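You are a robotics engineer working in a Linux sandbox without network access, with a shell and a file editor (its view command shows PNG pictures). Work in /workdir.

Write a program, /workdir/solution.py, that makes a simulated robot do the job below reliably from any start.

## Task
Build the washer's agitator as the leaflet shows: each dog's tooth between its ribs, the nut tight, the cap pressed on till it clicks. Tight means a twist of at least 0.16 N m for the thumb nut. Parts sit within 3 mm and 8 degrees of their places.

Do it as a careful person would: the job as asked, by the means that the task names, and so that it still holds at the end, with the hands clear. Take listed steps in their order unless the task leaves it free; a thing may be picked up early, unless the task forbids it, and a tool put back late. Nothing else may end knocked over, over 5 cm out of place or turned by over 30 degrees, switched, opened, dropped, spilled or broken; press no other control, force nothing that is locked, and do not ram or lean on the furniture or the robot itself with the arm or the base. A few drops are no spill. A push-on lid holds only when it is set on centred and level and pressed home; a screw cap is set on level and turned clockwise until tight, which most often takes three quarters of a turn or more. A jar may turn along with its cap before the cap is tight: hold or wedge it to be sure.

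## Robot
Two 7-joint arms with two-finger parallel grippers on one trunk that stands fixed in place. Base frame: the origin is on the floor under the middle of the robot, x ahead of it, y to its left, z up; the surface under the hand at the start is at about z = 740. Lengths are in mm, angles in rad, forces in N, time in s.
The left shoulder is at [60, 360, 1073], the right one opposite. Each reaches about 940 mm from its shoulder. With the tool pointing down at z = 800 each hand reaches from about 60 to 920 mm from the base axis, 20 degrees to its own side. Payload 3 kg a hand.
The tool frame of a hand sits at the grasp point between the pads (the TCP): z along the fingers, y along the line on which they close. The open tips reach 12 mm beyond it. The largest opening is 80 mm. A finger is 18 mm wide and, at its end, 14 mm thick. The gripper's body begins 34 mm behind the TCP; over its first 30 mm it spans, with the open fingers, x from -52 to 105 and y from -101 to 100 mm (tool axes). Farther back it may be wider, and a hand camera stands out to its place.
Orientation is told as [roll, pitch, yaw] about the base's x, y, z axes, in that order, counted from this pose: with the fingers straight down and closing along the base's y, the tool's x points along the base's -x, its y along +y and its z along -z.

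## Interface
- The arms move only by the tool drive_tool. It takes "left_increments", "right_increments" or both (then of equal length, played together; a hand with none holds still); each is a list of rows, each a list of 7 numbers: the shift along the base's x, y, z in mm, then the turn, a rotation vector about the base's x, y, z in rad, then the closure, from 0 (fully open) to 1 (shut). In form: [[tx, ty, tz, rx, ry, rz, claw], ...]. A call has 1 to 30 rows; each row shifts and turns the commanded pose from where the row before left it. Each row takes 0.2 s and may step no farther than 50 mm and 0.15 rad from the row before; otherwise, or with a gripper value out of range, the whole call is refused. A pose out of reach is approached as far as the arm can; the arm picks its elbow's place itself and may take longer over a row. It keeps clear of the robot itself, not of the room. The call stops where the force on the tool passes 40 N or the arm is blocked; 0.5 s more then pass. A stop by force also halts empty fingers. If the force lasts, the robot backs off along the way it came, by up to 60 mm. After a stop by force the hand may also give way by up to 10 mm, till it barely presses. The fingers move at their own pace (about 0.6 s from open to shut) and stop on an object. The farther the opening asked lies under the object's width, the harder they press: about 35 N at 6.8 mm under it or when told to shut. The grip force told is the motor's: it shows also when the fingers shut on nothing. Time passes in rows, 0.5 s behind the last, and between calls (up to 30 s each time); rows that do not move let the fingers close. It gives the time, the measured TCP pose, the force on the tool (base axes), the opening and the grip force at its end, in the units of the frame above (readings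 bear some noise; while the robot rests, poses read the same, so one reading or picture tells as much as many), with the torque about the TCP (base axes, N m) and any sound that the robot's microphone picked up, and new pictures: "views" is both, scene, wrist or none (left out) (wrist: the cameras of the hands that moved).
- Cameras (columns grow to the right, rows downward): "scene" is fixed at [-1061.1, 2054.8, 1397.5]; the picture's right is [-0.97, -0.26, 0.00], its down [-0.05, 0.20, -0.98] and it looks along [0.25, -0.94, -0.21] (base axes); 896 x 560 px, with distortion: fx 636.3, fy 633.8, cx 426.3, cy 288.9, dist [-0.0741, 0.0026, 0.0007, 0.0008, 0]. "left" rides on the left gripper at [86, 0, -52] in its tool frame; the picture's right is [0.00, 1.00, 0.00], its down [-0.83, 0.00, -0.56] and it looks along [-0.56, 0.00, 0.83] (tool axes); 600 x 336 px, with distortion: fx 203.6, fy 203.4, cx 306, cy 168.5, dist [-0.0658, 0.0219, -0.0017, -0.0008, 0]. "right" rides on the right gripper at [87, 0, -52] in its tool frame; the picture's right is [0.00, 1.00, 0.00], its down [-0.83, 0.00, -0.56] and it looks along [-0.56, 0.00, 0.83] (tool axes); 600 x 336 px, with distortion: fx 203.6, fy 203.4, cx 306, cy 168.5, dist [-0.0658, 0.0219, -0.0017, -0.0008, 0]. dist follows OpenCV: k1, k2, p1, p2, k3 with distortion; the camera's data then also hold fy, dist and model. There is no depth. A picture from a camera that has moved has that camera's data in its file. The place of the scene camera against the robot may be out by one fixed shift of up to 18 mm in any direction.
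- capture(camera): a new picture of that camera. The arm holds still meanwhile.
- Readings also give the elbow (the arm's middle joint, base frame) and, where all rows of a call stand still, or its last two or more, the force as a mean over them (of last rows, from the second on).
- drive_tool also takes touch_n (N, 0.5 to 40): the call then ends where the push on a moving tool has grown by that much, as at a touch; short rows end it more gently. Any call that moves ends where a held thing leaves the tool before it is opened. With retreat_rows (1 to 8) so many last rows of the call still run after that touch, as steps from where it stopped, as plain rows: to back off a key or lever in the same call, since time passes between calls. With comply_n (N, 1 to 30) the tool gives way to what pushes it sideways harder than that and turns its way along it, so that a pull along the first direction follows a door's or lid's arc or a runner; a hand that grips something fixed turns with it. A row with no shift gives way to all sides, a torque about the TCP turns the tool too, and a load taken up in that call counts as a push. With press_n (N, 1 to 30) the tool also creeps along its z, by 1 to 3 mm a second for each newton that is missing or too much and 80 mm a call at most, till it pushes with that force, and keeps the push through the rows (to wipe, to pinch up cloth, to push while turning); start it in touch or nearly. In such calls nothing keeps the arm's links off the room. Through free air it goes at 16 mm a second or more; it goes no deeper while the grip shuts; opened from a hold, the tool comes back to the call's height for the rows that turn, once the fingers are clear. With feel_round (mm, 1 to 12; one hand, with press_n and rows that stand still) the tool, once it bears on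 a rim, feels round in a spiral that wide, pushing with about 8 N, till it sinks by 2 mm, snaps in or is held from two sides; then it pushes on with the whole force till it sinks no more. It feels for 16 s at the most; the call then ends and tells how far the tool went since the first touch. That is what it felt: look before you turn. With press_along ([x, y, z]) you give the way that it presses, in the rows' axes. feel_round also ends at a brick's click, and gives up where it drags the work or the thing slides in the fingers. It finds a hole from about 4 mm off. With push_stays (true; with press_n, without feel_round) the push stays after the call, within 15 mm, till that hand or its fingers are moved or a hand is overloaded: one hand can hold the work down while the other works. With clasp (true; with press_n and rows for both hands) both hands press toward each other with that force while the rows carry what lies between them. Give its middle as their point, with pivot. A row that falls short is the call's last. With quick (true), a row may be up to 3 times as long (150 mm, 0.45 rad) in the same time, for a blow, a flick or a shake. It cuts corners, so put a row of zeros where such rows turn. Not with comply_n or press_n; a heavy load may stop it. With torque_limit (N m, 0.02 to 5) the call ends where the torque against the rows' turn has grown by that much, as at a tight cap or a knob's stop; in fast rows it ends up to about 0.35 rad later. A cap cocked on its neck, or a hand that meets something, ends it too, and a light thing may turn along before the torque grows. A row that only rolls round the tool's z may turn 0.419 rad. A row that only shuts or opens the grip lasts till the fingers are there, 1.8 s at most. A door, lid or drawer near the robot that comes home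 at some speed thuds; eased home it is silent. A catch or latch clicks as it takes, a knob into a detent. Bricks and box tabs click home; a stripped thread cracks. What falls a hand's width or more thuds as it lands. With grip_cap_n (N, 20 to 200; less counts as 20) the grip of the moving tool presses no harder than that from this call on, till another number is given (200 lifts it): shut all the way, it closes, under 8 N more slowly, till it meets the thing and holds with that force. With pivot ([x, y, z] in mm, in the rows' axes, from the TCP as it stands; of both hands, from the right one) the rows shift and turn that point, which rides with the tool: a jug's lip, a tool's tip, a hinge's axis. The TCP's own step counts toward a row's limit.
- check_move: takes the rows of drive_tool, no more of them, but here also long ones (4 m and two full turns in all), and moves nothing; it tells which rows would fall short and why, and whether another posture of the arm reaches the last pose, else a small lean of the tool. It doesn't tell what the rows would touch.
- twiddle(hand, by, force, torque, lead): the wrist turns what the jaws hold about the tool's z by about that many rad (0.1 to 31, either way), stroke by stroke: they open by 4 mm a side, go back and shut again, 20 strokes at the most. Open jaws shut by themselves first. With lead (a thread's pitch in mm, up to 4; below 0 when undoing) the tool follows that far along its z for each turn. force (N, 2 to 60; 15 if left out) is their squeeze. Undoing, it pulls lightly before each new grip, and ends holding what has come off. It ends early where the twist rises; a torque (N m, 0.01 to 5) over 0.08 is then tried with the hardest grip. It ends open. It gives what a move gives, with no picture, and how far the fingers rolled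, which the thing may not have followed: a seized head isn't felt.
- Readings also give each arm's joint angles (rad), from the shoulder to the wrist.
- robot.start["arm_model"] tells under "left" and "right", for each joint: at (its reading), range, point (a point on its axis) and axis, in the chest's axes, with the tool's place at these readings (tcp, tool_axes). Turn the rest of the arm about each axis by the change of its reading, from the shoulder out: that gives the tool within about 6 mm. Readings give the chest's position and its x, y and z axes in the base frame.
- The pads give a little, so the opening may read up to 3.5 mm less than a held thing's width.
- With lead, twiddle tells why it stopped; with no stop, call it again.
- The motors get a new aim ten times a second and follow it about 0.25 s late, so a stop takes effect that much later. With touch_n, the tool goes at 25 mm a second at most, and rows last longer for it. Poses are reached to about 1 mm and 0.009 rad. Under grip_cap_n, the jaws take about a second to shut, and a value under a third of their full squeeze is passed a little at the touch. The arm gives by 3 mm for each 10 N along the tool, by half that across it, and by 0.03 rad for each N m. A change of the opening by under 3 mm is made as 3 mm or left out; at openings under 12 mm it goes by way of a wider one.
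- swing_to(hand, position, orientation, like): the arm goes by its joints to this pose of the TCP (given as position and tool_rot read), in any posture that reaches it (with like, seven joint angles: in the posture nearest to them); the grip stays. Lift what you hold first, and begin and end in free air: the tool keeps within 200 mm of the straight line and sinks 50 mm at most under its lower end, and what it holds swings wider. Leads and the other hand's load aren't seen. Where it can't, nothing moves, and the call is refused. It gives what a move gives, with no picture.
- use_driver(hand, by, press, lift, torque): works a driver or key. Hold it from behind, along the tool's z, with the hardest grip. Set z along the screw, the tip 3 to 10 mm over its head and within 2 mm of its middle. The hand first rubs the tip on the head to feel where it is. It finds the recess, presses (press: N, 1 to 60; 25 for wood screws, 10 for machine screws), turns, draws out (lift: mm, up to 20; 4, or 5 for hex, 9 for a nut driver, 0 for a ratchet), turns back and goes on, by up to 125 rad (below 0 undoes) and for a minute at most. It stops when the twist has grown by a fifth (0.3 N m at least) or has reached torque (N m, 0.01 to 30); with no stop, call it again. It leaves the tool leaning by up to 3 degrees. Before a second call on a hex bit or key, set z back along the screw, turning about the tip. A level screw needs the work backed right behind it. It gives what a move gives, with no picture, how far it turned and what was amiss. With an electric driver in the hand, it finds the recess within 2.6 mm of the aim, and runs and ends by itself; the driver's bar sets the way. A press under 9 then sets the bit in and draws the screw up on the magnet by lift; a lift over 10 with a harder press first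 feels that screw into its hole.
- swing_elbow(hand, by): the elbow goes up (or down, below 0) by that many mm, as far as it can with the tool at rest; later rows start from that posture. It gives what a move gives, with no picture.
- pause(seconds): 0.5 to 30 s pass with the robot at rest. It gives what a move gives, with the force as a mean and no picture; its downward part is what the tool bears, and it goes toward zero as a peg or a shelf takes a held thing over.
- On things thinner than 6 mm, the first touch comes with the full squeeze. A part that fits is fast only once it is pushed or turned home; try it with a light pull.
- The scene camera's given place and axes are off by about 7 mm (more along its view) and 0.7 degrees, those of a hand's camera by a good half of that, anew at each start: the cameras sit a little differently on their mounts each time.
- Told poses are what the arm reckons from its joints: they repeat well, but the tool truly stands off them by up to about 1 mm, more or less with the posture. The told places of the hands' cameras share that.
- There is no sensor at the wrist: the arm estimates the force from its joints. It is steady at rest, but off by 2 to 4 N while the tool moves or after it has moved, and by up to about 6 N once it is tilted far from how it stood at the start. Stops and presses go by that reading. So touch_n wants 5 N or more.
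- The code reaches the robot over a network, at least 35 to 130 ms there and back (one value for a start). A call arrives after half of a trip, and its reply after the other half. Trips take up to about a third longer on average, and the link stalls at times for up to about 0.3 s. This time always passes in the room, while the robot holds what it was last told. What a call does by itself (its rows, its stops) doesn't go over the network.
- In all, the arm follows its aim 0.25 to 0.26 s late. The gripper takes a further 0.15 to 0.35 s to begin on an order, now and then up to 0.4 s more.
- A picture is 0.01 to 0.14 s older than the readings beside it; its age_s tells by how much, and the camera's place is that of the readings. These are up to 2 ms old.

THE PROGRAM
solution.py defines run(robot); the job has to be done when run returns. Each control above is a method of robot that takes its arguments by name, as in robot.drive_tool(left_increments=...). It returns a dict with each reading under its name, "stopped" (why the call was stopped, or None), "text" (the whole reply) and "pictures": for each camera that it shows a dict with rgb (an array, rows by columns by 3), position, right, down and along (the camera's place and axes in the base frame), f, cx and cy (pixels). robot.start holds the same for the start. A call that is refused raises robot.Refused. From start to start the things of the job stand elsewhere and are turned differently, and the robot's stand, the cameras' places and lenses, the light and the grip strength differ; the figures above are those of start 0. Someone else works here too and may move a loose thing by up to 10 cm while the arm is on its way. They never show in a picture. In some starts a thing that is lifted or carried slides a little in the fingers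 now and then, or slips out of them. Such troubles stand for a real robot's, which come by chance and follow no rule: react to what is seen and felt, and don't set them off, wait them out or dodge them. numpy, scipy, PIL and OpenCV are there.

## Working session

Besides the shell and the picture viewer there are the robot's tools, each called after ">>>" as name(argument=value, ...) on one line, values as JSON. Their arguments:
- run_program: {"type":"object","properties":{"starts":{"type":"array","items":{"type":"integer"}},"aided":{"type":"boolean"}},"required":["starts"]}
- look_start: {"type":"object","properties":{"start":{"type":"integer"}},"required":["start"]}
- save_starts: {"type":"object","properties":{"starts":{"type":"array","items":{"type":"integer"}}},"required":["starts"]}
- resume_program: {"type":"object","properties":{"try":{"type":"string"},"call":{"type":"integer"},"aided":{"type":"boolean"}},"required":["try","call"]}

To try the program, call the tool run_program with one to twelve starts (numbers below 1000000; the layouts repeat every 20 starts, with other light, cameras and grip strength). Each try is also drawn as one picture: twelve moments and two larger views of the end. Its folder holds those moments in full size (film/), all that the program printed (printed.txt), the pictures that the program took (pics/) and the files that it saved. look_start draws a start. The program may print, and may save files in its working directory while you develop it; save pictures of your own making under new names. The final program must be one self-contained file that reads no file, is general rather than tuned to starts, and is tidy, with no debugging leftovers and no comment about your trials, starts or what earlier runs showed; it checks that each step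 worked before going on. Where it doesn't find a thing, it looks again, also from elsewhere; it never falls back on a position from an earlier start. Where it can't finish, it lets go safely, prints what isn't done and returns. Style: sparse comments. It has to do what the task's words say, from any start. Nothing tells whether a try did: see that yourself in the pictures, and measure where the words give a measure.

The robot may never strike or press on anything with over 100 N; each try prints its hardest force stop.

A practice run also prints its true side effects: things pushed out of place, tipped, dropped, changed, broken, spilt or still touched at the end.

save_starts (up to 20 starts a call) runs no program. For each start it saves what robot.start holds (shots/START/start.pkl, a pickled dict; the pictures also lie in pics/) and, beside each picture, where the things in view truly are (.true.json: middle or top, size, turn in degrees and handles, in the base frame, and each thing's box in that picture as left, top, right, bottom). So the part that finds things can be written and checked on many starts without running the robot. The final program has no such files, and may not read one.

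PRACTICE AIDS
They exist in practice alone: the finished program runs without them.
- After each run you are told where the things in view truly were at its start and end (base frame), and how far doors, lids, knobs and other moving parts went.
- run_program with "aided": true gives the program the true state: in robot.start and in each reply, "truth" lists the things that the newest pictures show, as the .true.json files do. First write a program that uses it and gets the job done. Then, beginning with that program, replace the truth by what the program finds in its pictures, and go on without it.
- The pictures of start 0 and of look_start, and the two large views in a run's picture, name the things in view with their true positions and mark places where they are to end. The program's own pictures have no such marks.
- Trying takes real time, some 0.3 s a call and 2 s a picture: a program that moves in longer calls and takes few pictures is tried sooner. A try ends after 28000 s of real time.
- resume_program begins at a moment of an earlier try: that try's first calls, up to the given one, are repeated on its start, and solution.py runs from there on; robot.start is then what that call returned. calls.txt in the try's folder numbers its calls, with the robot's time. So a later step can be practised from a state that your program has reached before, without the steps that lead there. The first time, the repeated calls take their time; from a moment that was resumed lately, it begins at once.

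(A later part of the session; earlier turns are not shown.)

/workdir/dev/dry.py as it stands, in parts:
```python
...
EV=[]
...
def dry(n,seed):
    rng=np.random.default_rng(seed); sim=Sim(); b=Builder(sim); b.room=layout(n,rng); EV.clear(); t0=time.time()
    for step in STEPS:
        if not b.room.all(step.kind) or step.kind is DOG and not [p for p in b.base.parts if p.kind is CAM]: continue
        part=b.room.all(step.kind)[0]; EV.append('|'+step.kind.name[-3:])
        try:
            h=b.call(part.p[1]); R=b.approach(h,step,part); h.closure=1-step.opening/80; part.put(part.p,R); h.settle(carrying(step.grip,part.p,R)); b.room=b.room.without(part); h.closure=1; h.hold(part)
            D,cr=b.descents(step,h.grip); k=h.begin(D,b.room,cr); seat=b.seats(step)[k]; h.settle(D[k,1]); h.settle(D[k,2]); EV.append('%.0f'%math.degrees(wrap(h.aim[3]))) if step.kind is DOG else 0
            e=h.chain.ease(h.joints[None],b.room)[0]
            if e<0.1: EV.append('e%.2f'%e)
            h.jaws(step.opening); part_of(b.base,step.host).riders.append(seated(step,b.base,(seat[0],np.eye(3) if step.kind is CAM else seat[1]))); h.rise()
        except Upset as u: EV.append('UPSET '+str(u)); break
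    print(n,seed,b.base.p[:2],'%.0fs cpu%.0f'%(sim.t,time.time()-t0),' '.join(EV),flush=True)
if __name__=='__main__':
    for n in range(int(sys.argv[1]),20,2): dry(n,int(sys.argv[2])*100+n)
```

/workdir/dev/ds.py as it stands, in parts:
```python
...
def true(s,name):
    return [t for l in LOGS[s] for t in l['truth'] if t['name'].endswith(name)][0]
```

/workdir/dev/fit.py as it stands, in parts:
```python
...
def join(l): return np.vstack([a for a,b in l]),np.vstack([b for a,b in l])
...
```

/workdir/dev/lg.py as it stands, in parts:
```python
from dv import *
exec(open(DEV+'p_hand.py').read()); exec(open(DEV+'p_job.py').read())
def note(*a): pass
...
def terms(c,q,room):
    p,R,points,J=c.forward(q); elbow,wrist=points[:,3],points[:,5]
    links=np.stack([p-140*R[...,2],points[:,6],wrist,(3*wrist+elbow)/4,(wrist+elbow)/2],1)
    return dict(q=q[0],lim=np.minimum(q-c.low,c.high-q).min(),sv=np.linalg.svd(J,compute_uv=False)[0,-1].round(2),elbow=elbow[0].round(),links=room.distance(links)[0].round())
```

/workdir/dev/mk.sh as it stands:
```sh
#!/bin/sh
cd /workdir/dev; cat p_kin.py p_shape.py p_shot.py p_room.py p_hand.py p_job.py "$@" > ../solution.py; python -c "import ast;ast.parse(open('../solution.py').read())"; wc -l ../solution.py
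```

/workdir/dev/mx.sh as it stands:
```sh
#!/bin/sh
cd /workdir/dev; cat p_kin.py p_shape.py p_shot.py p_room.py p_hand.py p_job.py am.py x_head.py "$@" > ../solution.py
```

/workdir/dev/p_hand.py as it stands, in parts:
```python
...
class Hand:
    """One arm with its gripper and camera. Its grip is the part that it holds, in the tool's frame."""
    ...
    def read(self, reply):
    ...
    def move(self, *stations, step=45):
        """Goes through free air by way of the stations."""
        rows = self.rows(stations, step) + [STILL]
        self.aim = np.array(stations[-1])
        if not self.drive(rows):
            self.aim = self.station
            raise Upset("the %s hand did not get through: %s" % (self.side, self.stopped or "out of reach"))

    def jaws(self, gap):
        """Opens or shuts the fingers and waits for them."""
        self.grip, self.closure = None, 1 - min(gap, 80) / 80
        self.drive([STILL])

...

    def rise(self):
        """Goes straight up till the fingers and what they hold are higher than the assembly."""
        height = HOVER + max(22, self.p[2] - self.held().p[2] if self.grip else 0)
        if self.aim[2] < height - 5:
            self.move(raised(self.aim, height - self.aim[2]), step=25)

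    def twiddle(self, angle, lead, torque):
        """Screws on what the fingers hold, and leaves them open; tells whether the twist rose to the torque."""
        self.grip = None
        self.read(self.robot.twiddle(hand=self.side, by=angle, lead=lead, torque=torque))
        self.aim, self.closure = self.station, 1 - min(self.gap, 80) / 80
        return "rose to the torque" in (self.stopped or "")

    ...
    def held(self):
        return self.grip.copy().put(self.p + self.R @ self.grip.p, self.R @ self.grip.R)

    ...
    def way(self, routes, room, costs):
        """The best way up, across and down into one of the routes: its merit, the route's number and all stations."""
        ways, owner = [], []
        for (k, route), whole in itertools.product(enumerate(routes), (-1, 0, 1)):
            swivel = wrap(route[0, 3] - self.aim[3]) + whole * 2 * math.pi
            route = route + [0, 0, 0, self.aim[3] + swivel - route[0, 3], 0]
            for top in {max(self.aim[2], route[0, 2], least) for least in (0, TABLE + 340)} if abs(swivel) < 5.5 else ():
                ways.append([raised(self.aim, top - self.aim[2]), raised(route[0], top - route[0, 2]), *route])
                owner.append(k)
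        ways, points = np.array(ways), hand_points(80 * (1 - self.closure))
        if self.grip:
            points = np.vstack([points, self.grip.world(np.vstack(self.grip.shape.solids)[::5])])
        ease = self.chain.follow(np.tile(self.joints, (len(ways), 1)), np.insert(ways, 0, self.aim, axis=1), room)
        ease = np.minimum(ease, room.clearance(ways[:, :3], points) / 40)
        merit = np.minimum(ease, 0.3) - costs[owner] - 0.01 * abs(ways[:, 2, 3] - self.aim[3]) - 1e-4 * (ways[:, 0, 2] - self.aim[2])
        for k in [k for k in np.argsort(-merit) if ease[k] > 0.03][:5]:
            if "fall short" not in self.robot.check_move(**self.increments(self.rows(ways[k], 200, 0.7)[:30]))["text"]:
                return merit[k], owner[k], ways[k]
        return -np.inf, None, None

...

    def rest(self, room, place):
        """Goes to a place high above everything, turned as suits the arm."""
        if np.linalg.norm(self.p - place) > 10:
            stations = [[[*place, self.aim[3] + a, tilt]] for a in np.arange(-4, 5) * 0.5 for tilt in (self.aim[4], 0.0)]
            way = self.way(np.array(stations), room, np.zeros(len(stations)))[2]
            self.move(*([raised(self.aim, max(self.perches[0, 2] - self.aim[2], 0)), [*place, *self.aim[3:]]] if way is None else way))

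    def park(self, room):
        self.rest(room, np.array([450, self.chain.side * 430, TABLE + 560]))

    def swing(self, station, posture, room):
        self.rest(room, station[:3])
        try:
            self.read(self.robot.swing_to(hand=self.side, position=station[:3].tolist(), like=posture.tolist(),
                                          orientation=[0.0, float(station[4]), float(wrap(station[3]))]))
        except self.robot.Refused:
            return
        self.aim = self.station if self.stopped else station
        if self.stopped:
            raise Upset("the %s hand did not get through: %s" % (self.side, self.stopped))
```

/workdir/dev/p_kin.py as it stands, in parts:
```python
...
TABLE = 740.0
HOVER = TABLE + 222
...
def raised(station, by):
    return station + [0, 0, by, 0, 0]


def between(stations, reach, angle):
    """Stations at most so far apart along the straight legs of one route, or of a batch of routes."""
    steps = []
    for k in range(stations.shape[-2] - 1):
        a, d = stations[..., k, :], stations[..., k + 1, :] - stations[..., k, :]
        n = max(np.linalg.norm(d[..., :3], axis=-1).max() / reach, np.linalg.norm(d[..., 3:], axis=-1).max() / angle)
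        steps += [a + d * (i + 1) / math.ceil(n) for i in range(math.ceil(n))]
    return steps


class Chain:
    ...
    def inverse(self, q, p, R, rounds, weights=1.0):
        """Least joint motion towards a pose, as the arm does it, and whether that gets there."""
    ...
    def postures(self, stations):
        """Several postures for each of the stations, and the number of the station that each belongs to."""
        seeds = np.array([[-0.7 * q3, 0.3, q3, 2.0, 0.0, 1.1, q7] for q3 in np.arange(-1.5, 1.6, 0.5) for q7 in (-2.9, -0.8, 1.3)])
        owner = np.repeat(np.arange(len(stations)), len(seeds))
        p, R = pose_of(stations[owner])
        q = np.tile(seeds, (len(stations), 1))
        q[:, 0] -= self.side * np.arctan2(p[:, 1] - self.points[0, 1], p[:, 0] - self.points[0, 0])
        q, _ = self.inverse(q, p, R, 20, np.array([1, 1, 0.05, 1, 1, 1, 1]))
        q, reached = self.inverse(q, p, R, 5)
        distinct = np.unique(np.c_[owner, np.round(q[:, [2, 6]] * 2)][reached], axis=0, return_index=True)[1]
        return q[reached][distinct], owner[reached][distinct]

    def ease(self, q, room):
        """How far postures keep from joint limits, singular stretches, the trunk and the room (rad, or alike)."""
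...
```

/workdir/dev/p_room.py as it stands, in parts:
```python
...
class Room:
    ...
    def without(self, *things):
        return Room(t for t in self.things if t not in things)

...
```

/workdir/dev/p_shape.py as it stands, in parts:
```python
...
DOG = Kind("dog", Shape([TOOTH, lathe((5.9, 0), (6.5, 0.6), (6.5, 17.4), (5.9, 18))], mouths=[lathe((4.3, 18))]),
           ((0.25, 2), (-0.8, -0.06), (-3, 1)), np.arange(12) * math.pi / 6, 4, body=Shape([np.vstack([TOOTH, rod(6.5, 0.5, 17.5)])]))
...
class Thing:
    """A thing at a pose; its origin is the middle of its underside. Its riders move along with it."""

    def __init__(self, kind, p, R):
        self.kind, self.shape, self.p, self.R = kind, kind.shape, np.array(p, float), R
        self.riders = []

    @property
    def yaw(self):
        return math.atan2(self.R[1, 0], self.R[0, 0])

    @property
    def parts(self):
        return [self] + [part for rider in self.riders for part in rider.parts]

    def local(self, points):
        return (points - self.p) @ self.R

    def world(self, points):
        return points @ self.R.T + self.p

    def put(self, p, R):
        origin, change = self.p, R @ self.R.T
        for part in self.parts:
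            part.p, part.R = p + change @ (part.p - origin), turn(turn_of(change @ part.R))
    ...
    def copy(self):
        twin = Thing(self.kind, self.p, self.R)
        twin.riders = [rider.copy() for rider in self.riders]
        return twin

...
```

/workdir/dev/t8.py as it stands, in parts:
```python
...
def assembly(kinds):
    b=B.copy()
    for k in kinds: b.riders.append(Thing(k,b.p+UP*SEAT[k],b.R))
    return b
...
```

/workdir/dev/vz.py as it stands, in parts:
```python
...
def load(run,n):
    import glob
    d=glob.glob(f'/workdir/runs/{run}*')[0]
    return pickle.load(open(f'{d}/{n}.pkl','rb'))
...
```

```bash
cd /workdir/dev; export OMP_NUM_THREADS=1 OPENBLAS_NUM_THREADS=1
python - <<'E'
def sub(f,a,b):
    s=open(f).read(); assert s.count(a)==1,(f,a,s.count(a)); open(f,'w').write(s.replace(a,b))
f='p_hand.py'
s=open(f).read(); i=s.index('    def rest(self'); j=s.index('        try:\n            self.read(self.robot.swing_to')
open(f,'w').write(s[:i]+'''    def rest(self, room, place):
        """Goes to a place high above everything, or part of the way, turned as suits the arm."""
        if np.linalg.norm(self.p - place) > 10:
            options = np.array(list(itertools.product((0, 0.5, 1), np.arange(-4, 5) * 0.5, (self.aim[4], 0.0))))
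            stations = [[[*(place + short * (self.p - place) * [1, 1, 0]), self.aim[3] + a, tilt]] for short, a, tilt in options]
            way = self.way(np.array(stations), room, 0.5 * options[:, 0])[2]
            self.move(*([raised(self.aim, max(self.perches[0, 2] - self.aim[2], 0))] if way is None else way))

    def park(self, room):
        self.rest(room, np.array([450, self.chain.side * 430, TABLE + 560]))

    def swing(self, station, posture, room):
        self.rest(room, station[:3])
'''+s[j:])
E
cat > t10.py <<'E'
from dry import *
import dry as D
_b=Hand.begin
def begin(s,routes,room,costs=0.):
    try: return _b(s,routes,room,costs)
    except NoWay:
        r=np.array(routes)[0]; print('route',r[:3],np.degrees(r[1,3]))
        for st in r[:3]:
            q,o=s.chain.postures(st[None]); e=s.chain.ease(q,room); print(e)
            for k in np.argsort(-e)[:2]: print('   ',terms(s.chain,q[k:k+1],room))
        raise
Hand.begin=begin
for n in (4,12,7,15): dry(n,100+n)
E
python t10.py | cut -c1-250
```

```text
4 104 [585. -55.] 74s cpu3 |ing |cam |dog 21 |dog -159 |dog -69 |dog sw UPSET the left hand did not get through: out of reach
12 112 [462. -67.] 83s cpu4 |ing |cam |dog -88 |dog 2 |dog -178 |dog SWING-held UPSET the left hand did not get through: out of reach
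route [[351.761 280.632 896.4    -2.71    0.349]
 [351.761 280.632 766.4    -2.71    0.349]
 [351.761 280.632 984.4    -2.71    0.349]] -155.29989159899137
[]
[0.003 0.247 0.28  0.33  0.333 0.35  0.   ]
    {'q': array([-0.962,  0.455,  0.994,  2.837, -2.099,  0.581, -0.703]), 'lim': np.float64(0.1999145872776622), 'sv': np.float64(0.31), 'elbow': array([ 219.,  467., 1337.]), 'links': array([142., 102., 216., 282., 363.])}
    {'q': array([-1.097,  0.557,  1.089,  2.854, -2.096,  0.681, -0.779]), 'lim': np.float64(0.18333479721261625), 'sv': np.float64(0.31), 'elbow': array([ 216.,  504., 1321.]), 'links': array([142., 102., 219., 291., 375.])}
[0.068 0.15 ]
    {'q': array([-0.396, -1.253,  1.062,  3.037,  0.983,  0.958, -2.991]), 'lim': np.float64(0.0), 'sv': np.float64(0.38), 'elbow': array([-178.,  183., 1210.]), 'links': array([227., 202., 275., 342., 422.])}
    {'q': array([ 1.473, -1.62 , -1.072,  2.981, -1.433,  1.754, -1.434]), 'lim': np.float64(0.05560005170902915), 'sv': np.float64(0.37), 'elbow': array([ 101.,  683., 1097.]), 'links': array([228., 202., 336., 396., 411.])}
route [[351.761 280.632 896.4    -2.71    0.349]
 [351.761 280.632 766.4    -2.71    0.349]
 [351.761 280.632 984.4    -2.71    0.349]] -155.29989159899137
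[]
[0.003 0.247 0.28  0.33  0.333 0.35  0.   ]
    {'q': array([-0.962,  0.455,  0.994,  2.837, -2.099,  0.581, -0.703]), 'lim': np.float64(0.1999145872776622), 'sv': np.float64(0.31), 'elbow': array([ 219.,  467., 1337.]), 'links': array([142., 102., 216., 282., 363.])}
    {'q': array([-1.097,  0.557,  1.089,  2.854, -2.096,  0.681, -0.779]), 'lim': np.float64(0.18333479721261625), 'sv': np.float64(0.31), 'elbow': array([ 216.,  504., 1321.]), 'links': array([142., 102., 219., 291., 375.])}
[0.068 0.15 ]
    {'q': array([-0.396, -1.253,  1.062,  3.037,  0.983,  0.958, -2.991]), 'lim': np.float64(0.0), 'sv': np.float64(0.38), 'elbow': array([-178.,  183., 1210.]), 'links': array([227., 202., 275., 342., 422.])}
    {'q': array([ 1.473, -1.62 , -1.072,  2.981, -1.433,  1.754, -1.434]), 'lim': np.float64(0.05560005170902915), 'sv': np.float64(0.37), 'elbow': array([ 101.,  683., 1097.]), 'links': array([228., 202., 336., 396., 411.])}
7 107 [435.   4.] 50s cpu3 |ing |cam |dog sw 35 |dog UPSET the left arm finds no way
route [[356.731 200.162 896.4     2.238   0.349]
 [356.731 200.162 766.4     2.238   0.349]
 [356.731 200.162 984.4     2.238   0.349]] 128.25013373735493
[0.225 0.213 0.15  0.087 0.194 0.222 0.221]
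    {'q': array([ 2.638,  0.766, -1.881,  2.958,  1.573,  0.755,  1.633]), 'lim': np.float64(0.07861663629047122), 'sv': np.float64(0.29), 'elbow': array([ -78.,  194., 1318.]), 'links': array([269., 230., 283., 331., 397.])}
    {'q': array([-0.265, -0.475,  0.997,  2.965,  1.426,  0.452,  1.663]), 'lim': np.float64(0.07153348153068029), 'sv': np.float64(0.23), 'elbow': array([ -23.,  266., 1374.]), 'links': array([269., 230., 285., 350., 427.])}
[0.076 0.32  0.013 0.273 0.    0.345]
    {'q': array([-0.649,  0.551,  0.752,  2.623, -2.508,  0.153, -1.558]), 'lim': np.float64(0.3541932832300665), 'sv': np.float64(0.25), 'elbow': array([ 267.,  446., 1311.]), 'links': array([142., 102., 209., 300., 392.])}
    {'q': array([ 1.129,  0.335, -0.463,  2.685,  2.303,  0.286,  0.667]), 'lim': np.float64(0.35167057934754675), 'sv': np.float64(0.22), 'elbow': array([ 168.,  219., 1347.]), 'links': array([142., 102., 199., 251., 322.])}
[-0.004  0.202  0.15   0.225 -0.128]
    {'q': array([-0.399, -1.067,  0.96 ,  2.948,  1.249,  1.06 ,  1.852]), 'lim': np.float64(0.08908807771167604), 'sv': np.float64(0.41), 'elbow': array([-148.,  199., 1267.]), 'links': array([310., 280., 346., 379., 432.])}
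    {'q': array([ 1.181, -0.992, -0.984,  2.985, -0.975,  0.739, -2.97 ]), 'lim': np.float64(0.05195352178854007), 'sv': np.float64(0.37), 'elbow': array([  33.,  608., 1284.]), 'links': array([310., 280., 399., 450., 500.])}
route [[356.731 200.162 896.4     2.238   0.349]
 [356.731 200.162 766.4     2.238   0.349]
 [356.731 200.162 984.4     2.238   0.349]] 128.25013373735493
[0.225 0.213 0.15  0.087 0.194 0.222 0.221]
    {'q': array([ 2.638,  0.766, -1.881,  2.958,  1.573,  0.755,  1.633]), 'lim': np.float64(0.07861663629047122), 'sv': np.float64(0.29), 'elbow': array([ -78.,  194., 1318.]), 'links': array([269., 230., 283., 331., 397.])}
    {'q': array([-0.265, -0.475,  0.997,  2.965,  1.426,  0.452,  1.663]), 'lim': np.float64(0.07153348153068029), 'sv': np.float64(0.23), 'elbow': array([ -23.,  266., 1374.]), 'links': array([269., 230., 285., 350., 427.])}
[0.076 0.32  0.013 0.273 0.    0.345]
    {'q': array([-0.649,  0.551,  0.752,  2.623, -2.508,  0.153, -1.558]), 'lim': np.float64(0.3541932832300665), 'sv': np.float64(0.25), 'elbow': array([ 267.,  446., 1311.]), 'links': array([142., 102., 209., 300., 392.])}
    {'q': array([ 1.129,  0.335, -0.463,  2.685,  2.303,  0.286,  0.667]), 'lim': np.float64(0.35167057934754675), 'sv': np.float64(0.22), 'elbow': array([ 168.,  219., 1347.]), 'links': array([142., 102., 199., 251., 322.])}
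[-0.004  0.202  0.15   0.225 -0.128]
    {'q': array([-0.399, -1.067,  0.96 ,  2.948,  1.249,  1.06 ,  1.852]), 'lim': np.float64(0.08908807771167604), 'sv': np.float64(0.41), 'elbow': array([-148.,  199., 1267.]), 'links': array([310., 280., 346., 379., 432.])}
    {'q': array([ 1.181, -0.992, -0.984,  2.985, -0.975,  0.739, -2.97 ]), 'lim': np.float64(0.05195352178854007), 'sv': np.float64(0.37), 'elbow': array([  33.,  608., 1284.]), 'links': array([310., 280., 399., 450., 500.])}
15 115 [ 383. -115.] 29s cpu2 |ing |cam |dog UPSET the left arm finds no way
```

```bash
cd /workdir/dev; export OMP_NUM_THREADS=1 OPENBLAS_NUM_THREADS=1
cat > t10.py <<'E'
from dry import *
import traceback
_b=Hand.move
def move(s,*st,**k):
    a=s.aim.copy(); q=s.joints.copy()
    try: return _b(s,*st,**k)
    except Upset:
        print([f.name for f in traceback.extract_stack()][-5:],a,q,np.array(st),s.joints); raise
Hand.move=move
for n in (4,12): dry(n,100+n)
E
python t10.py | cut -c1-250
```

```text
['begin', 'swing', 'swing', 'rest', 'move'] [600.777 -78.899 984.     -1.199   0.349] [ 0.527  0.824  0.345  1.052 -0.382  1.632 -0.35 ] [[ 600.777  -78.899 1150.      -1.199    0.349]] [ 0.692  0.862  0.152  0.538 -0.279  2.059 -0.481]
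4 104 [585. -55.] 74s cpu3 |ing |cam |dog 21 |dog -159 |dog -69 |dog sw UPSET the left hand did not get through: out of reach
['begin', 'swing', 'swing', 'rest', 'move'] [415.139 183.796 766.4     1.904   0.349] [-1.571 -0.61   2.186  2.606  1.865  0.666  0.879] [[ 415.139  183.796 1150.       1.904    0.349]] [-2.585  0.672  2.862  2.568  0.176  1.003  2.077]
12 112 [462. -67.] 83s cpu3 |ing |cam |dog -88 |dog 2 |dog -178 |dog SWING-held UPSET the left hand did not get through: out of reach
```

```bash
cd /workdir/dev; export OMP_NUM_THREADS=1 OPENBLAS_NUM_THREADS=1
cat > ed.py <<'E'
def sub(f,a,b):
    s=open(f).read(); assert s.count(a)==1,(f,a,s.count(a)); open(f,'w').write(s.replace(a,b))
def block(f,a,b,new):
    s=open(f).read(); assert s.count(a)==1,(f,a,s.count(a)); i=s.index(a); j=s.index(b,i+len(a)) if b else len(s); open(f,'w').write(s[:i]+new+s[j:])
E
python - <<'E'
from ed import *
f='p_hand.py'
block(f,'    def rise(self)','    def twiddle','''    @property
    def safe_height(self):
        """The height from which on the fingers and what they hold pass over the assembly."""
        return HOVER + max(22, self.p[2] - self.held().p[2] if self.grip else 0)

    def rise(self):
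        if self.aim[2] < self.safe_height - 5:
            self.move(no_lower(self.aim, self.safe_height), step=25)

''')
block(f,'            for top in {','                owner.append','''            top = max(self.aim[2], route[0, 2])
            for least in {top, min(top, self.safe_height), TABLE + 340} if abs(swivel) < 5.5 else ():
                ways.append([no_lower(self.aim, least), no_lower(route[0], least), *route])
''')
sub(f,'''1e-4 * (ways[:, 0, 2] - self.aim[2])''','''1e-4 * (ways[:, :2, 2].mean(1) - self.aim[2])''')
sub(f,'''[raised(self.aim, max(self.perches[0, 2] - self.aim[2], 0))] if way''','''[no_lower(self.aim, place[2])] if way''')
sub('p_kin.py','''def between(''','''def no_lower(station, height):
    return raised(station, max(height - station[2], 0))


def between(''')
sub('dry.py',"except Upset as u: EV.append('UPSET '+str(u)); break","""except Upset as u:
            EV.append('UPSET '+str(u)+str(part.p[:2].round())); b.room=b.room.without(part); h.jaws(40); h.aim=h.station
            if step.kind is not DOG: break""")
sub('dry.py',"    print(n,seed","    if any(k in ' '.join(EV) for k in('UPSET','held','e0','only')): print(n,seed")
E
(for k in 1 2 3; do python dry.py 0 $k; done) > /tmp/d0 2>&1 & (for k in 1 2 3; do python dry.py 1 $k; done) > /tmp/d1 2>&1; wait; cat /tmp/d0 /tmp/d1
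python - <<'E'
import json,numpy as np
Y=[]
for n in range(20):
    J=json.load(open(f'/workdir/shots/{n}/pics/000_scene.true.json')); Y+=[t['yaw'] for t in (J if isinstance(J,list) else J['things']) if t['name'].endswith('dog')]
print(np.sort(Y).astype(int))
E
```

```text
16 216 [388.  42.] 126s cpu12 |ing |cam |dog 54 |dog UPSET the left arm finds no way[345. 307.] |dog sw 144 UPSET the left hand did not get through: out of reach[420. 377.] |dog -36 |ger |ing |nut |cap
10 310 [407. -18.] 123s cpu12 |ing |cam |dog UPSET the left arm finds no way[381. 345.] |dog sw 163 |dog 73 |dog sw -17 |ger |nut |cap
12 312 [462. -67.] 131s cpu11 |ing |cam |dog UPSET the left arm finds no way[359. 271.] |dog -95 |dog -5 |dog 175 |ger |ing |nut |cap
16 316 [388.  42.] 118s cpu12 |ing |cam |dog -95 |dog UPSET the left arm finds no way[345. 307.] |dog -5 |dog 175 |ger |ing |nut |cap
7 107 [435.   4.] 135s cpu12 |ing |cam |dog sw -55 |dog UPSET the left arm finds no way[347. 285.] |dog sw 35 |dog -145 |ger |ing |nut |cap
15 115 [ 383. -115.] 116s cpu10 |ing |cam |dog UPSET the left arm finds no way[360. 205.] |dog -123 |dog -33 |dog 57 |ger |ing |nut |cap
1 201 [524. -48.] 134s cpu13 |ing |cam |dog 82 |dog UPSET the left arm finds no way[425. 191.] |dog 172 |dog SWING-held -98 |ger |ing |nut |cap
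7 207 [435.   4.] 124s cpu11 |ing |cam |dog -114 |dog UPSET the left arm finds no way[347. 285.] |dog -24 |dog 66 |ger |ing |nut |cap
5 305 [494. -22.] 126s cpu14 |ing |cam |dog 62 |dog UPSET the left arm finds no way[423. 244.] |dog -28 |dog sw 152 |ger |ing |nut |cap
7 307 [435.   4.] 119s cpu12 |ing |cam |dog UPSET the left arm finds no way[356. 360.] |dog -61 |dog 29 |dog -151 |ger |ing |nut |cap
[-115 -113 -112 -112 -111 -110 -109 -108 -108 -108 -107 -106 -106 -105
 -105 -105 -105 -104 -104 -103 -103 -102 -102 -101 -101 -100 -100  -99
  -98  -98  -97  -96  -96  -96  -96  -95  -93  -90  -89  -89  -89  -88
  -87  -87  -86  -85  -84  -83  -83  -82  -81  -80  -80  -80  -79  -78
  -78  -77  -77  -77  -76  -75  -75  -74  -73  -73  -72  -71  -71  -71
  -71  -70  -70  -69  -68  -67  -65  -61  -61  -61]
```

```bash
cd /workdir/dev; export OMP_NUM_THREADS=1 OPENBLAS_NUM_THREADS=1
sed -i 's/for n in (4,12): dry(n,100+n)/dry(16,216)/' t10.py; python t10.py | cut -c1-350; cat d_wrap.py | tail -12 | head -3; ./mk.sh d_wrap.py
```

```text
['<module>', 'dry', 'rise', 'move'] [361.845  53.659 856.4     2.511   0.349] [ 2.657 -0.281 -2.08   2.64  -1.54   0.205 -1.753] [[361.845  53.659 984.      2.511   0.349]] [ 1.738 -0.576 -1.033  2.722 -1.026  0.604 -2.242]
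16 216 [388.  42.] 126s cpu14 |ing |cam |dog 54 |dog UPSET the left arm finds no way[345. 307.] |dog sw 144 UPSET the left hand did not get through: out of reach[420. 377.] |dog -36 |ger |ing |nut |cap
    if isinstance(a, Builder): return ' '.join('%s%s' % (t.kind.name.split()[-1][:4], t.p[:2].round()) for t in a.room.things)
    if isinstance(a, float): return '%.2f' % a
    return str(a)
1205 ../solution.py
```

```bash
cd /workdir/dev; python - <<'E'
from ed import *
sub('p_kin.py','''        q, reached = self.inverse(q, p, R, 5)
''','''        q, reached = self.inverse(q, p, R, 5)
        reached &= abs(q[:, [0, 2]]).max(1) < 1.9
''')
E
./mk.sh d_wrap.py
```

```text
1206 ../solution.py
```

>>> run_program(starts=[1,2,3,4,5,7,8,9], aided=true)

```text
start 1: the program ran to its end; ended at 641 s after 334 calls; force stops 0; side effects: none; picture: runs/025_start1/film.png
truly, at the start (base frame, mm): agitator base middle [524.0, -48.0, 841.0], turned 71.0 degrees; thrust ring middle [605.0, 204.0, 748.0], turned -81.0 degrees; ratchet cam middle [579.0, 306.0, 753.0], turned -81.0 degrees; ratchet dog middle [419.0, 267.0, 753.0], turned -71.0 degrees; ratchet dog middle [431.0, 190.0, 753.0], turned -96.0 degrees; ratchet dog middle [489.0, 276.0, 753.0], turned -89.0 degrees; ratchet dog middle [499.0, 204.0, 753.0], turned -61.0 degrees; spiral auger middle [576.0, -386.0, 796.0], turned -90.0 degrees; bronze bearing middle [441.0, -310.0, 748.0], turned -90.0 degrees; thumb nut middle [416.0, -377.0, 751.0], turned -90.0 degrees; agitator cap middle [445.0, -453.0, 767.0], turned -90.0 degrees; blue auger tray middle [516.0, -385.0, 746.0], turned -90.0 degrees; blue ratchet tray middle [512.0, 250.0, 746.0], turned -81.0 degrees; agitator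 leaflet middle [819.0, -43.0, 873.0], turned -96.0 degrees
truly, at the end (base frame, mm): agitator base middle [524.0, -48.0, 841.0], turned 71.0 degrees; ratchet cam middle [525.0, -49.0, 837.0], turned -109.0 degrees; ratchet dog middle [506.0, -25.0, 843.0], turned 116.0 degrees; ratchet dog middle [501.0, -67.0, 843.0], turned -154.0 degrees; ratchet dog middle [543.0, -73.0, 843.0], turned -64.0 degrees; ratchet dog middle [549.0, -30.0, 843.0], turned 27.0 degrees; spiral auger middle [525.0, -49.0, 868.0], turned -80.0 degrees; bronze bearing middle [524.0, -48.0, 924.0], turned -79.0 degrees; agitator cap middle [525.0, -49.0, 935.0], turned -80.0 degrees
cpu 59

start 2: the program ran to its end; ended at 657 s after 331 calls; force stops 0; side effects: none; picture: runs/025_start2/film.png
truly, at the start (base frame, mm): agitator base middle [517.0, 76.0, 841.0], turned 72.0 degrees; thrust ring middle [579.0, 362.0, 748.0], turned -93.0 degrees; ratchet cam middle [574.0, 467.0, 753.0], turned -93.0 degrees; ratchet dog middle [410.0, 462.0, 753.0], turned -83.0 degrees; ratchet dog middle [405.0, 384.0, 753.0], turned -108.0 degrees; ratchet dog middle [480.0, 456.0, 753.0], turned -101.0 degrees; ratchet dog middle [475.0, 384.0, 753.0], turned -73.0 degrees; spiral auger middle [575.0, -230.0, 796.0], turned -84.0 degrees; bronze bearing middle [432.0, -171.0, 748.0], turned -84.0 degrees; thumb nut middle [415.0, -240.0, 751.0], turned -84.0 degrees; agitator cap middle [453.0, -312.0, 767.0], turned -84.0 degrees; blue ratchet tray middle [497.0, 426.0, 746.0], turned -93.0 degrees; blue auger tray middle [515.0, -237.0, 746.0], turned -84.0 degrees; agitator leaflet middle [831.0, 142.0, 873.0], turned -81.0 degrees
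truly, at the end (base frame, mm): agitator base middle [517.0, 77.0, 841.0], turned 72.0 degrees; ratchet cam middle [517.0, 77.0, 837.0], turned -108.0 degrees; ratchet dog middle [541.0, 95.0, 843.0], turned 28.0 degrees; ratchet dog middle [494.0, 57.0, 843.0], turned -153.0 degrees; ratchet dog middle [499.0, 101.0, 843.0], turned 118.0 degrees; ratchet dog middle [537.0, 52.0, 843.0], turned -63.0 degrees; spiral auger middle [517.0, 76.0, 868.0], turned -71.0 degrees; bronze bearing middle [517.0, 76.0, 924.0], turned -62.0 degrees; agitator cap middle [517.0, 76.0, 935.0], turned -71.0 degrees
cpu 58

start 3: the program ran to its end; ended at 631 s after 320 calls; force stops 0; side effects: none; picture: runs/025_start3/film.png
truly, at the start (base frame, mm): agitator base middle [601.0, 6.0, 841.0], turned -152.0 degrees; thrust ring middle [660.0, 232.0, 748.0], turned -91.0 degrees; ratchet cam middle [652.0, 337.0, 753.0], turned -91.0 degrees; ratchet dog middle [487.0, 325.0, 753.0], turned -81.0 degrees; ratchet dog middle [486.0, 247.0, 753.0], turned -106.0 degrees; ratchet dog middle [557.0, 322.0, 753.0], turned -99.0 degrees; ratchet dog middle [556.0, 250.0, 753.0], turned -71.0 degrees; spiral auger middle [619.0, -290.0, 796.0], turned -82.0 degrees; bronze bearing middle [475.0, -235.0, 748.0], turned -82.0 degrees; thumb nut middle [460.0, -305.0, 751.0], turned -82.0 degrees; agitator cap middle [500.0, -376.0, 767.0], turned -82.0 degrees; blue ratchet tray middle [576.0, 293.0, 746.0], turned -91.0 degrees; blue auger tray middle [560.0, -298.0, 746.0], turned -82.0 degrees
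truly, at the end (base frame, mm): agitator base middle [601.0, 6.0, 841.0], turned -152.0 degrees; ratchet cam middle [602.0, 6.0, 837.0], turned -152.0 degrees; ratchet dog middle [632.0, 3.0, 843.0], turned -17.0 degrees; ratchet dog middle [572.0, 10.0, 843.0], turned 164.0 degrees; ratchet dog middle [599.0, -24.0, 843.0], turned -107.0 degrees; ratchet dog middle [605.0, 37.0, 843.0], turned 72.0 degrees; spiral auger middle [602.0, 7.0, 868.0], turned -84.0 degrees; agitator cap middle [602.0, 7.0, 935.0], turned -84.0 degrees
cpu 56

start 4: the program ran to its end; ended at 318 s after 199 calls; force stops 0; side effects: agit dog is still touched; picture: runs/025_start4/film.png
truly, at the start (base frame, mm): agitator base middle [585.0, -55.0, 841.0], turned -3.0 degrees; thrust ring middle [635.0, 156.0, 748.0], turned -89.0 degrees; ratchet cam middle [624.0, 261.0, 753.0], turned -89.0 degrees; ratchet dog middle [460.0, 246.0, 753.0], turned -79.0 degrees; ratchet dog middle [461.0, 168.0, 753.0], turned -104.0 degrees; ratchet dog middle [530.0, 244.0, 753.0], turned -97.0 degrees; ratchet dog middle [531.0, 172.0, 753.0], turned -69.0 degrees; spiral auger middle [619.0, -314.0, 796.0], turned -83.0 degrees; bronze bearing middle [475.0, -257.0, 748.0], turned -83.0 degrees; thumb nut middle [459.0, -327.0, 751.0], turned -83.0 degrees; agitator cap middle [499.0, -398.0, 767.0], turned -83.0 degrees; blue ratchet tray middle [550.0, 215.0, 746.0], turned -89.0 degrees; blue auger tray middle [559.0, -322.0, 746.0], turned -83.0 degrees
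truly, at the end (base frame, mm): agitator base middle [585.0, -55.0, 841.0], turned -3.0 degrees; ratchet cam middle [585.0, -55.0, 837.0], turned 178.0 degrees; ratchet dog middle [450.0, 426.0, 1288.0], turned -80.0 degrees; ratchet dog middle [560.0, -37.0, 843.0], turned 133.0 degrees; ratchet dog middle [603.0, -30.0, 843.0], turned 43.0 degrees; ratchet dog middle [567.0, -80.0, 843.0], turned -138.0 degrees; spiral auger middle [619.0, -314.0, 796.0], turned -83.0 degrees; bronze bearing middle [475.0, -257.0, 748.0], turned -83.0 degrees; thumb nut middle [459.0, -327.0, 751.0], turned -83.0 degrees; agitator cap middle [499.0, -398.0, 767.0], turned -83.0 degrees
312 #49 UPSET the left arm finds no way
314 #49 UPSET the left arm finds no way
314 #49 UPSET the left arm finds no way
314 #49 UPSET the left arm finds no way
314 #49 UPSET the left arm finds no way
314 #49 UPSET the left arm finds no way
the dog cannot be mounted
cpu 42

start 5: the program ran to its end; ended at 649 s after 334 calls; force stops 0; side effects: none; picture: runs/025_start5/film.png
truly, at the start (base frame, mm): agitator base middle [494.0, -22.0, 841.0], turned -19.0 degrees; thrust ring middle [603.0, 256.0, 748.0], turned -81.0 degrees; ratchet cam middle [577.0, 359.0, 753.0], turned -81.0 degrees; ratchet dog middle [417.0, 319.0, 753.0], turned -71.0 degrees; ratchet dog middle [429.0, 243.0, 753.0], turned -96.0 degrees; ratchet dog middle [486.0, 328.0, 753.0], turned -89.0 degrees; ratchet dog middle [497.0, 257.0, 753.0], turned -61.0 degrees; spiral auger middle [580.0, -310.0, 796.0], turned -90.0 degrees; bronze bearing middle [445.0, -234.0, 748.0], turned -90.0 degrees; thumb nut middle [420.0, -301.0, 751.0], turned -90.0 degrees; agitator cap middle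 [449.0, -377.0, 767.0], turned -90.0 degrees; blue auger tray middle [520.0, -309.0, 746.0], turned -90.0 degrees; blue ratchet tray middle [510.0, 303.0, 746.0], turned -81.0 degrees; agitator leaflet middle [824.0, -56.0, 873.0], turned -91.0 degrees
truly, at the end (base frame, mm): agitator base middle [494.0, -22.0, 841.0], turned -19.0 degrees; ratchet cam middle [494.0, -22.0, 837.0], turned -110.0 degrees; ratchet dog middle [470.0, -40.0, 843.0], turned -155.0 degrees; ratchet dog middle [519.0, -4.0, 843.0], turned 25.0 degrees; ratchet dog middle [512.0, -47.0, 843.0], turned -65.0 degrees; ratchet dog middle [476.0, 3.0, 843.0], turned 115.0 degrees; spiral auger middle [494.0, -22.0, 868.0], turned -80.0 degrees; bronze bearing middle [494.0, -22.0, 924.0], turned -79.0 degrees; agitator cap middle [494.0, -22.0, 935.0], turned -79.0 degrees
cpu 57

start 7: the program ran to its end; ended at 628 s after 315 calls; force stops 0; side effects: none; picture: runs/025_start7/film.png
truly, at the start (base frame, mm): agitator base middle [435.0, 4.0, 841.0], turned 96.0 degrees; thrust ring middle [525.0, 250.0, 748.0], turned -97.0 degrees; ratchet cam middle [527.0, 355.0, 753.0], turned -97.0 degrees; ratchet dog middle [362.0, 360.0, 753.0], turned -87.0 degrees; ratchet dog middle [353.0, 283.0, 753.0], turned -112.0 degrees; ratchet dog middle [431.0, 350.0, 753.0], turned -105.0 degrees; ratchet dog middle [423.0, 278.0, 753.0], turned -77.0 degrees; spiral auger middle [520.0, -274.0, 796.0], turned -83.0 degrees; bronze bearing middle [377.0, -216.0, 748.0], turned -83.0 degrees; thumb nut middle [360.0, -285.0, 751.0], turned -83.0 degrees; agitator cap middle [399.0, -357.0, 767.0], turned -83.0 degrees; blue ratchet tray middle [447.0, 319.0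, 746.0], turned -97.0 degrees; blue auger tray middle [461.0, -281.0, 746.0], turned -83.0 degrees; agitator leaflet middle [786.0, -88.0, 873.0], turned -89.0 degrees
truly, at the end (base frame, mm): agitator base middle [434.0, 4.0, 841.0], turned 96.0 degrees; ratchet cam middle [434.0, 4.0, 837.0], turned -86.0 degrees; ratchet dog middle [461.0, -11.0, 843.0], turned -41.0 degrees; ratchet dog middle [419.0, -22.0, 843.0], turned -131.0 degrees; ratchet dog middle [450.0, 30.0, 843.0], turned 49.0 degrees; ratchet dog middle [408.0, 19.0, 843.0], turned 140.0 degrees; spiral auger middle [435.0, 4.0, 868.0], turned -74.0 degrees; bronze bearing middle [435.0, 4.0, 924.0], turned -77.0 degrees; thumb nut middle [434.0, 4.0, 936.0], turned -66.0 degrees; agitator cap middle [435.0, 4.0, 935.0], turned -82.0 degrees
163 #23 UPSET the cam does not go on
cpu 55

start 8: the program ran to its end; ended at 398 s after 240 calls; force stops 0; side effects: none; picture: runs/025_start8/film.png
truly, at the start (base frame, mm): agitator base middle [483.0, 38.0, 841.0], turned -85.0 degrees; thrust ring middle [570.0, 250.0, 748.0], turned -96.0 degrees; ratchet cam middle [571.0, 356.0, 753.0], turned -96.0 degrees; ratchet dog middle [406.0, 359.0, 753.0], turned -86.0 degrees; ratchet dog middle [398.0, 281.0, 753.0], turned -111.0 degrees; ratchet dog middle [475.0, 350.0, 753.0], turned -104.0 degrees; ratchet dog middle [468.0, 278.0, 753.0], turned -76.0 degrees; spiral auger middle [573.0, -254.0, 796.0], turned -89.0 degrees; bronze bearing middle [437.0, -180.0, 748.0], turned -89.0 degrees; thumb nut middle [413.0, -247.0, 751.0], turned -89.0 degrees; agitator cap middle [443.0, -323.0, 767.0], turned -89.0 degrees; blue ratchet tray middle [491.0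, 319.0, 746.0], turned -96.0 degrees; agitator leaflet middle [818.0, -76.0, 873.0], turned -80.0 degrees; blue auger tray middle [513.0, -254.0, 746.0], turned -89.0 degrees
truly, at the end (base frame, mm): agitator base middle [483.0, 38.0, 841.0], turned -85.0 degrees; ratchet cam middle [484.0, 38.0, 837.0], turned -85.0 degrees; ratchet dog middle [511.0, 24.0, 843.0], turned -40.0 degrees; ratchet dog middle [498.0, 65.0, 843.0], turned 51.0 degrees; ratchet dog middle [469.0, 11.0, 843.0], turned -130.0 degrees; ratchet dog middle [517.0, 162.0, 745.0], turned -12.0 degrees; spiral auger middle [573.0, -254.0, 796.0], turned -89.0 degrees; bronze bearing middle [437.0, -180.0, 748.0], turned -89.0 degrees; thumb nut middle [413.0, -247.0, 751.0], turned -89.0 degrees; agitator cap middle [443.0, -323.0, 767.0], turned -89.0 degrees
165 #26 UPSET the dog has been moved
176 #28 UPSET the dog has been moved
337 #52 UPSET the dog has slipped out of the fingers
391 #58 UPSET there is no room for the fingers at the dog
391 #58 UPSET there is no room for the fingers at the dog
391 #58 UPSET there is no room for the fingers at the dog
391 #58 UPSET there is no room for the fingers at the dog
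391 #58 UPSET there is no room for the fingers at the dog
the dog cannot be mounted
cpu 77

start 9: the program ran to its end; ended at 702 s after 354 calls; force stops 0; side effects: none; picture: runs/025_start9/film.png
truly, at the start (base frame, mm): agitator base middle [470.0, -101.0, 841.0], turned -14.0 degrees; thrust ring middle [635.0, 174.0, 748.0], turned -87.0 degrees; ratchet cam middle [620.0, 278.0, 753.0], turned -87.0 degrees; ratchet dog middle [456.0, 256.0, 753.0], turned -77.0 degrees; ratchet dog middle [460.0, 178.0, 753.0], turned -102.0 degrees; ratchet dog middle [526.0, 257.0, 753.0], turned -95.0 degrees; ratchet dog middle [530.0, 185.0, 753.0], turned -67.0 degrees; spiral auger middle [633.0, -399.0, 796.0], turned -93.0 degrees; bronze bearing middle [502.0, -317.0, 748.0], turned -93.0 degrees; thumb nut middle [474.0, -383.0, 751.0], turned -93.0 degrees; agitator cap middle [500.0, -461.0, 767.0], turned -93.0 degrees; blue auger tray middle [573.0, -396.0, 746.0], turned -93.0 degrees; blue ratchet tray middle [547.0, 229.0, 746.0], turned -87.0 degrees
truly, at the end (base frame, mm): agitator base middle [470.0, -101.0, 841.0], turned -14.0 degrees; spiral auger middle [470.0, -101.0, 868.0], turned -47.0 degrees; agitator cap middle [470.0, -101.0, 935.0], turned -108.0 degrees
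truly, parts that move: brown carton back top flap turns from 90 (shut) to 0 (open) degrees: 0 at the start, 0 to 0 on the way, 0 at the end; brown carton back wall turns from 90 (shut) to 0 (open) degrees: 178 at the start, 178 to 178 on the way, 178 at the end; brown carton back bottom flap turns from 90 (shut) to 0 (open) degrees: 0 at the start, 0 to 0 on the way, 0 at the end; brown carton front top flap turns from 90 (shut) to 0 (open) degrees: 0 at the start, 0 to 0 on the way, 0 at the end; brown carton right top flap turns from 90 (shut) to 0 (open) degrees: -0 at the start, -0 to -0 on the way, -0 at the end; brown carton right wall turns from 90 (shut) to 0 (open) degrees: 2 at the start, 2 to 2 on the way, 2 at the end; brown carton right bottom flap turns from 90 (shut) to 0 (open) degrees: -0 at the start, -0 to -0 on the way, -0 at the end
97 #15 UPSET the thrust ring has been moved
300 #49 UPSET the dog is not where it was
386 #63 UPSET the auger has been moved
cpu 68
```

```bash
cd /workdir/runs; tail -n 16 025_start4/notes.txt | cut -c1-200; echo; grep -A16 "gripped.*cam" 025_start7/notes.txt | cut -c1-230; echo; grep -B3 -A12 slipped 025_start8/notes.txt | cut -c1-260; cat 025_*/notes.txt | grep -E "push|click|twiddle" | awk '{print $3,$(NF)}' | tr '\n' ' ' | sed 's/push //g'
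```

```text
274 #43 inhand l[620.7 -14.1 980.6] az44 g24.1 dog err[-0.9 -1.3  1.9  0.2] 0.69 [-0.9 -0.1 -1.8] tipped dog err[-0.5 -0.9  0.7 -0.1] 0.05 2.05 False
274 #43 aim l[620.7 -14.1 980.6] az44 g24.1 cam err[-0.4 -1.   1.  -0.5] [-1.3  1.1] 1.36
281 #44 aim l[601.5 -30.6 873.3] az45 g24.1 cam err[-0.7 -0.5  0.9 -0.5] [17.6 18.1] 0.07
284 #44 push l[601.6 -30.8 855.9] az45 g24.1 -2.24
289 #45 check dog err[-0.6 -0.8  1.1 -1.1] cam err[-0.6 -0.6  1.   0. ] [-0.1 -0.1  0.1] -1.14 0.66 0.78 None
291 #46 check dog err[-0.7 -1.   1.9 -0.2] cam err[-0.6 -0.8  0.7 -0.1] [-0.1 -0.1  1.2] -0.13 0.25 0.76 True
291 #46 after l[601.4 -30.4 984. ] az45 g32.2 None
299 #46 swing left 
307 #48 pregrasp l[459.8 246.6 788.2] az-78 g42.3 dog err[ 0.2 -1.8  0.   1.3]
312 #49 gripped l[460.3 245.8 766. ] az-78 g24.1 dog err[-0.6  0.7  3.6  1.4] 3.57
312 #49 UPSET the left arm finds no way
314 #49 UPSET the left arm finds no way
314 #49 UPSET the left arm finds no way
314 #49 UPSET the left arm finds no way
314 #49 UPSET the left arm finds no way
314 #49 UPSET the left arm finds no way

136 #22 gripped l[527.2 352.  765.8] az-96 g28.6 cam err[ 1.2 -0.6  2.3  0.7] 2.30
141 #23 inhand l[442.2 -68.7 980.7] az-85 g28.6 cam err[ 0.3 -0.5  2.3  0.6] 0.86 [ 0.2 -0.4  0.1] tipped cam err[ 0.3 -0.5  2.3  0.6] -0.00 0.01 False
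141 #23 aim l[442.2 -68.7 980.7] az-85 g28.6 base err[ 0.4 -0.8  1.1 -0.1] [0.2 0. ] 0.13
153 #23 push l[435.4   0.2 853.1] az-85 g28.6 3.45
155 #23 push l[435.4   0.2 853. ] az-85 g28.6 3.35
157 #23 push l[435.5  -0.  852.8] az-84 g28.6 3.15
163 #23 TEXT ['the left tool went since the first touch: [-1.3, -0.1, 0.1]', 'stopped in row 8 (left hand): it sank and bears again, or is held from two sides; the commanded pose is now the measured one']
163 #23 push l[434.4   0.1 853.2] az-85 g28.6 3.55
163 #23 UPSET the cam does not go on
168 #24 inhand l[442.1 -68.2 981. ] az-84 g28.6 cam err[ 0.3 -0.3  2.6 -0.2] 0.85 [-0.7  0.1 -3. ] tipped cam err[ 0.3 -0.2  2.6 -0.2] 0.00 0.02 False
168 #24 aim l[442.1 -68.2 981. ] az-84 g28.6 base err[ 0.6 -0.6  0.9  0.1] [-2.8 -1.2] -1.79
179 #24 push l[435.    0.2 853.1] az-86 g28.6 0.43
182 #25 check cam err[ 0.2 -0.8  2.5  0. ] base err[ 1.1 -1.1  1.6 -0. ] [-0.2  0.1  0.9] 0.06 0.59 0.85 True
185 #26 check cam err[-0.1 -0.6  2.8  0.5] base err[ 0.9 -0.9  1.   0. ] [-0.4  0.1  1.8] 0.46 0.61 0.80 True
185 #26 after l[434.6   0.2 984.2] az-86 g40.5 None
192 #28 pregrasp l[354.6 283.9 788. ] az-112 g40.5 dog err[ 1.  -0.8  0.   0.3]
196 #29 gripped l[354.7 283.8 766.2] az-112 g24.1 dog err[1.3 1.2 3.6 0.6] 3.61

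329 #51 pregrasp l[466.9 280.4 788.9] az-75 g42.3 dog err[-0.6  0.   0.   1.1]
332 #52 gripped l[467.2 280.  766.5] az-75 g24.4 dog err[0.1 1.5 3.5 0.5] 3.49
337 #52 TEXT ['heard: thud', 'stopped in row 21 (left hand): the held thing left the tool; the commanded pose is now the measured one']
337 #52 UPSET the dog has slipped out of the fingers
347 #53 hunt [443.  105.6 962. ] tray[493. 320.] tray[ 515. -258.] base[484.  39.] auge[ 573. -254.] cap[ 444. -323.] nut[ 413. -247.] bear[ 437. -180.] leaf[724. -94.]
354 #54 hunt [443.  105.6 962. ] tray[493. 320.] tray[ 515. -258.] base[484.  39.] auge[ 573. -254.] cap[ 444. -323.] nut[ 413. -247.] bear[ 437. -180.] leaf[724. -94.]
362 #55 hunt [443.  105.6 962. ] tray[493. 320.] tray[ 515. -258.] base[484.  39.] auge[ 573. -254.] cap[ 444. -323.] nut[ 413. -247.] bear[ 437. -180.] leaf[724. -94.]
375 #56 hunt [483.3  38.7 740. ] tray[493. 320.] tray[ 515. -258.] base[484.  39.] auge[ 574. -253.] cap[ 444. -324.] nut[ 413. -247.] bear[ 437. -180.] leaf[724. -94.]
382 #57 hunt [483.3  38.7 740. ] tray[493. 320.] tray[ 515. -258.] base[484.  39.] auge[ 574. -254.] cap[ 444. -324.] nut[ 413. -248.] bear[ 437. -180.] leaf[724. -94.]
391 #58 hunt [483.3  38.7 740. ] tray[493. 320.] tray[ 515. -258.] base[484.  39.] auge[ 574. -254.] cap[ 444. -324.] nut[ 413. -248.] bear[ 437. -179.] leaf[724. -94.] dog[523. 159.]
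391 #58 UPSET there is no room for the fingers at the dog
391 #58 UPSET there is no room for the fingers at the dog
391 #58 UPSET there is no room for the fingers at the dog
391 #58 UPSET there is no room for the fingers at the dog
391 #58 UPSET there is no room for the fingers at the dog
1.29 -0.60 -3.52 -3.04 -1.53 7.70 -2.40 0.28 4.80 -0.90 -0.69 twiddle None twiddle None twiddle for 1.55 click 1 0.99 -0.36 -0.36 -0.13 -1.60 -0.83 0.68 5.77 0.07 4.55 3.75 -1.15 twiddle None twiddle None twiddle for 0.62 click 1 0.79 -0.16 -0.80 -0.97 -0.55 -0.35 -0.11 -0.62 4.78 4.28 -1.02 twiddle None twiddle None twiddle for 0.04 click 1 0.78 -0.33 -1.27 -1.81 -2.24 0.85 0.13 8.78 -0.72 -0.57 -0.62 0.10 9.44 0.34 -0.29 4.25 -0.05 twiddle None twiddle None twiddle for 0.35 0.15 3.45 3.35 3.15 3.55 0.43 -0.72 -0.25 -0.41 -1.32 0.38 5.53 -0.17 -0.37 twiddle None twiddle None twiddle for 0.80 click 1 1.11 -0.09 -1.65 -1.61 -1.72 0.69 -0.02 -1.13 0.20 0.17 -0.17 0.28 -0.98 -0.51 twiddle None twiddle None twiddle for -0.69 click 1 
```

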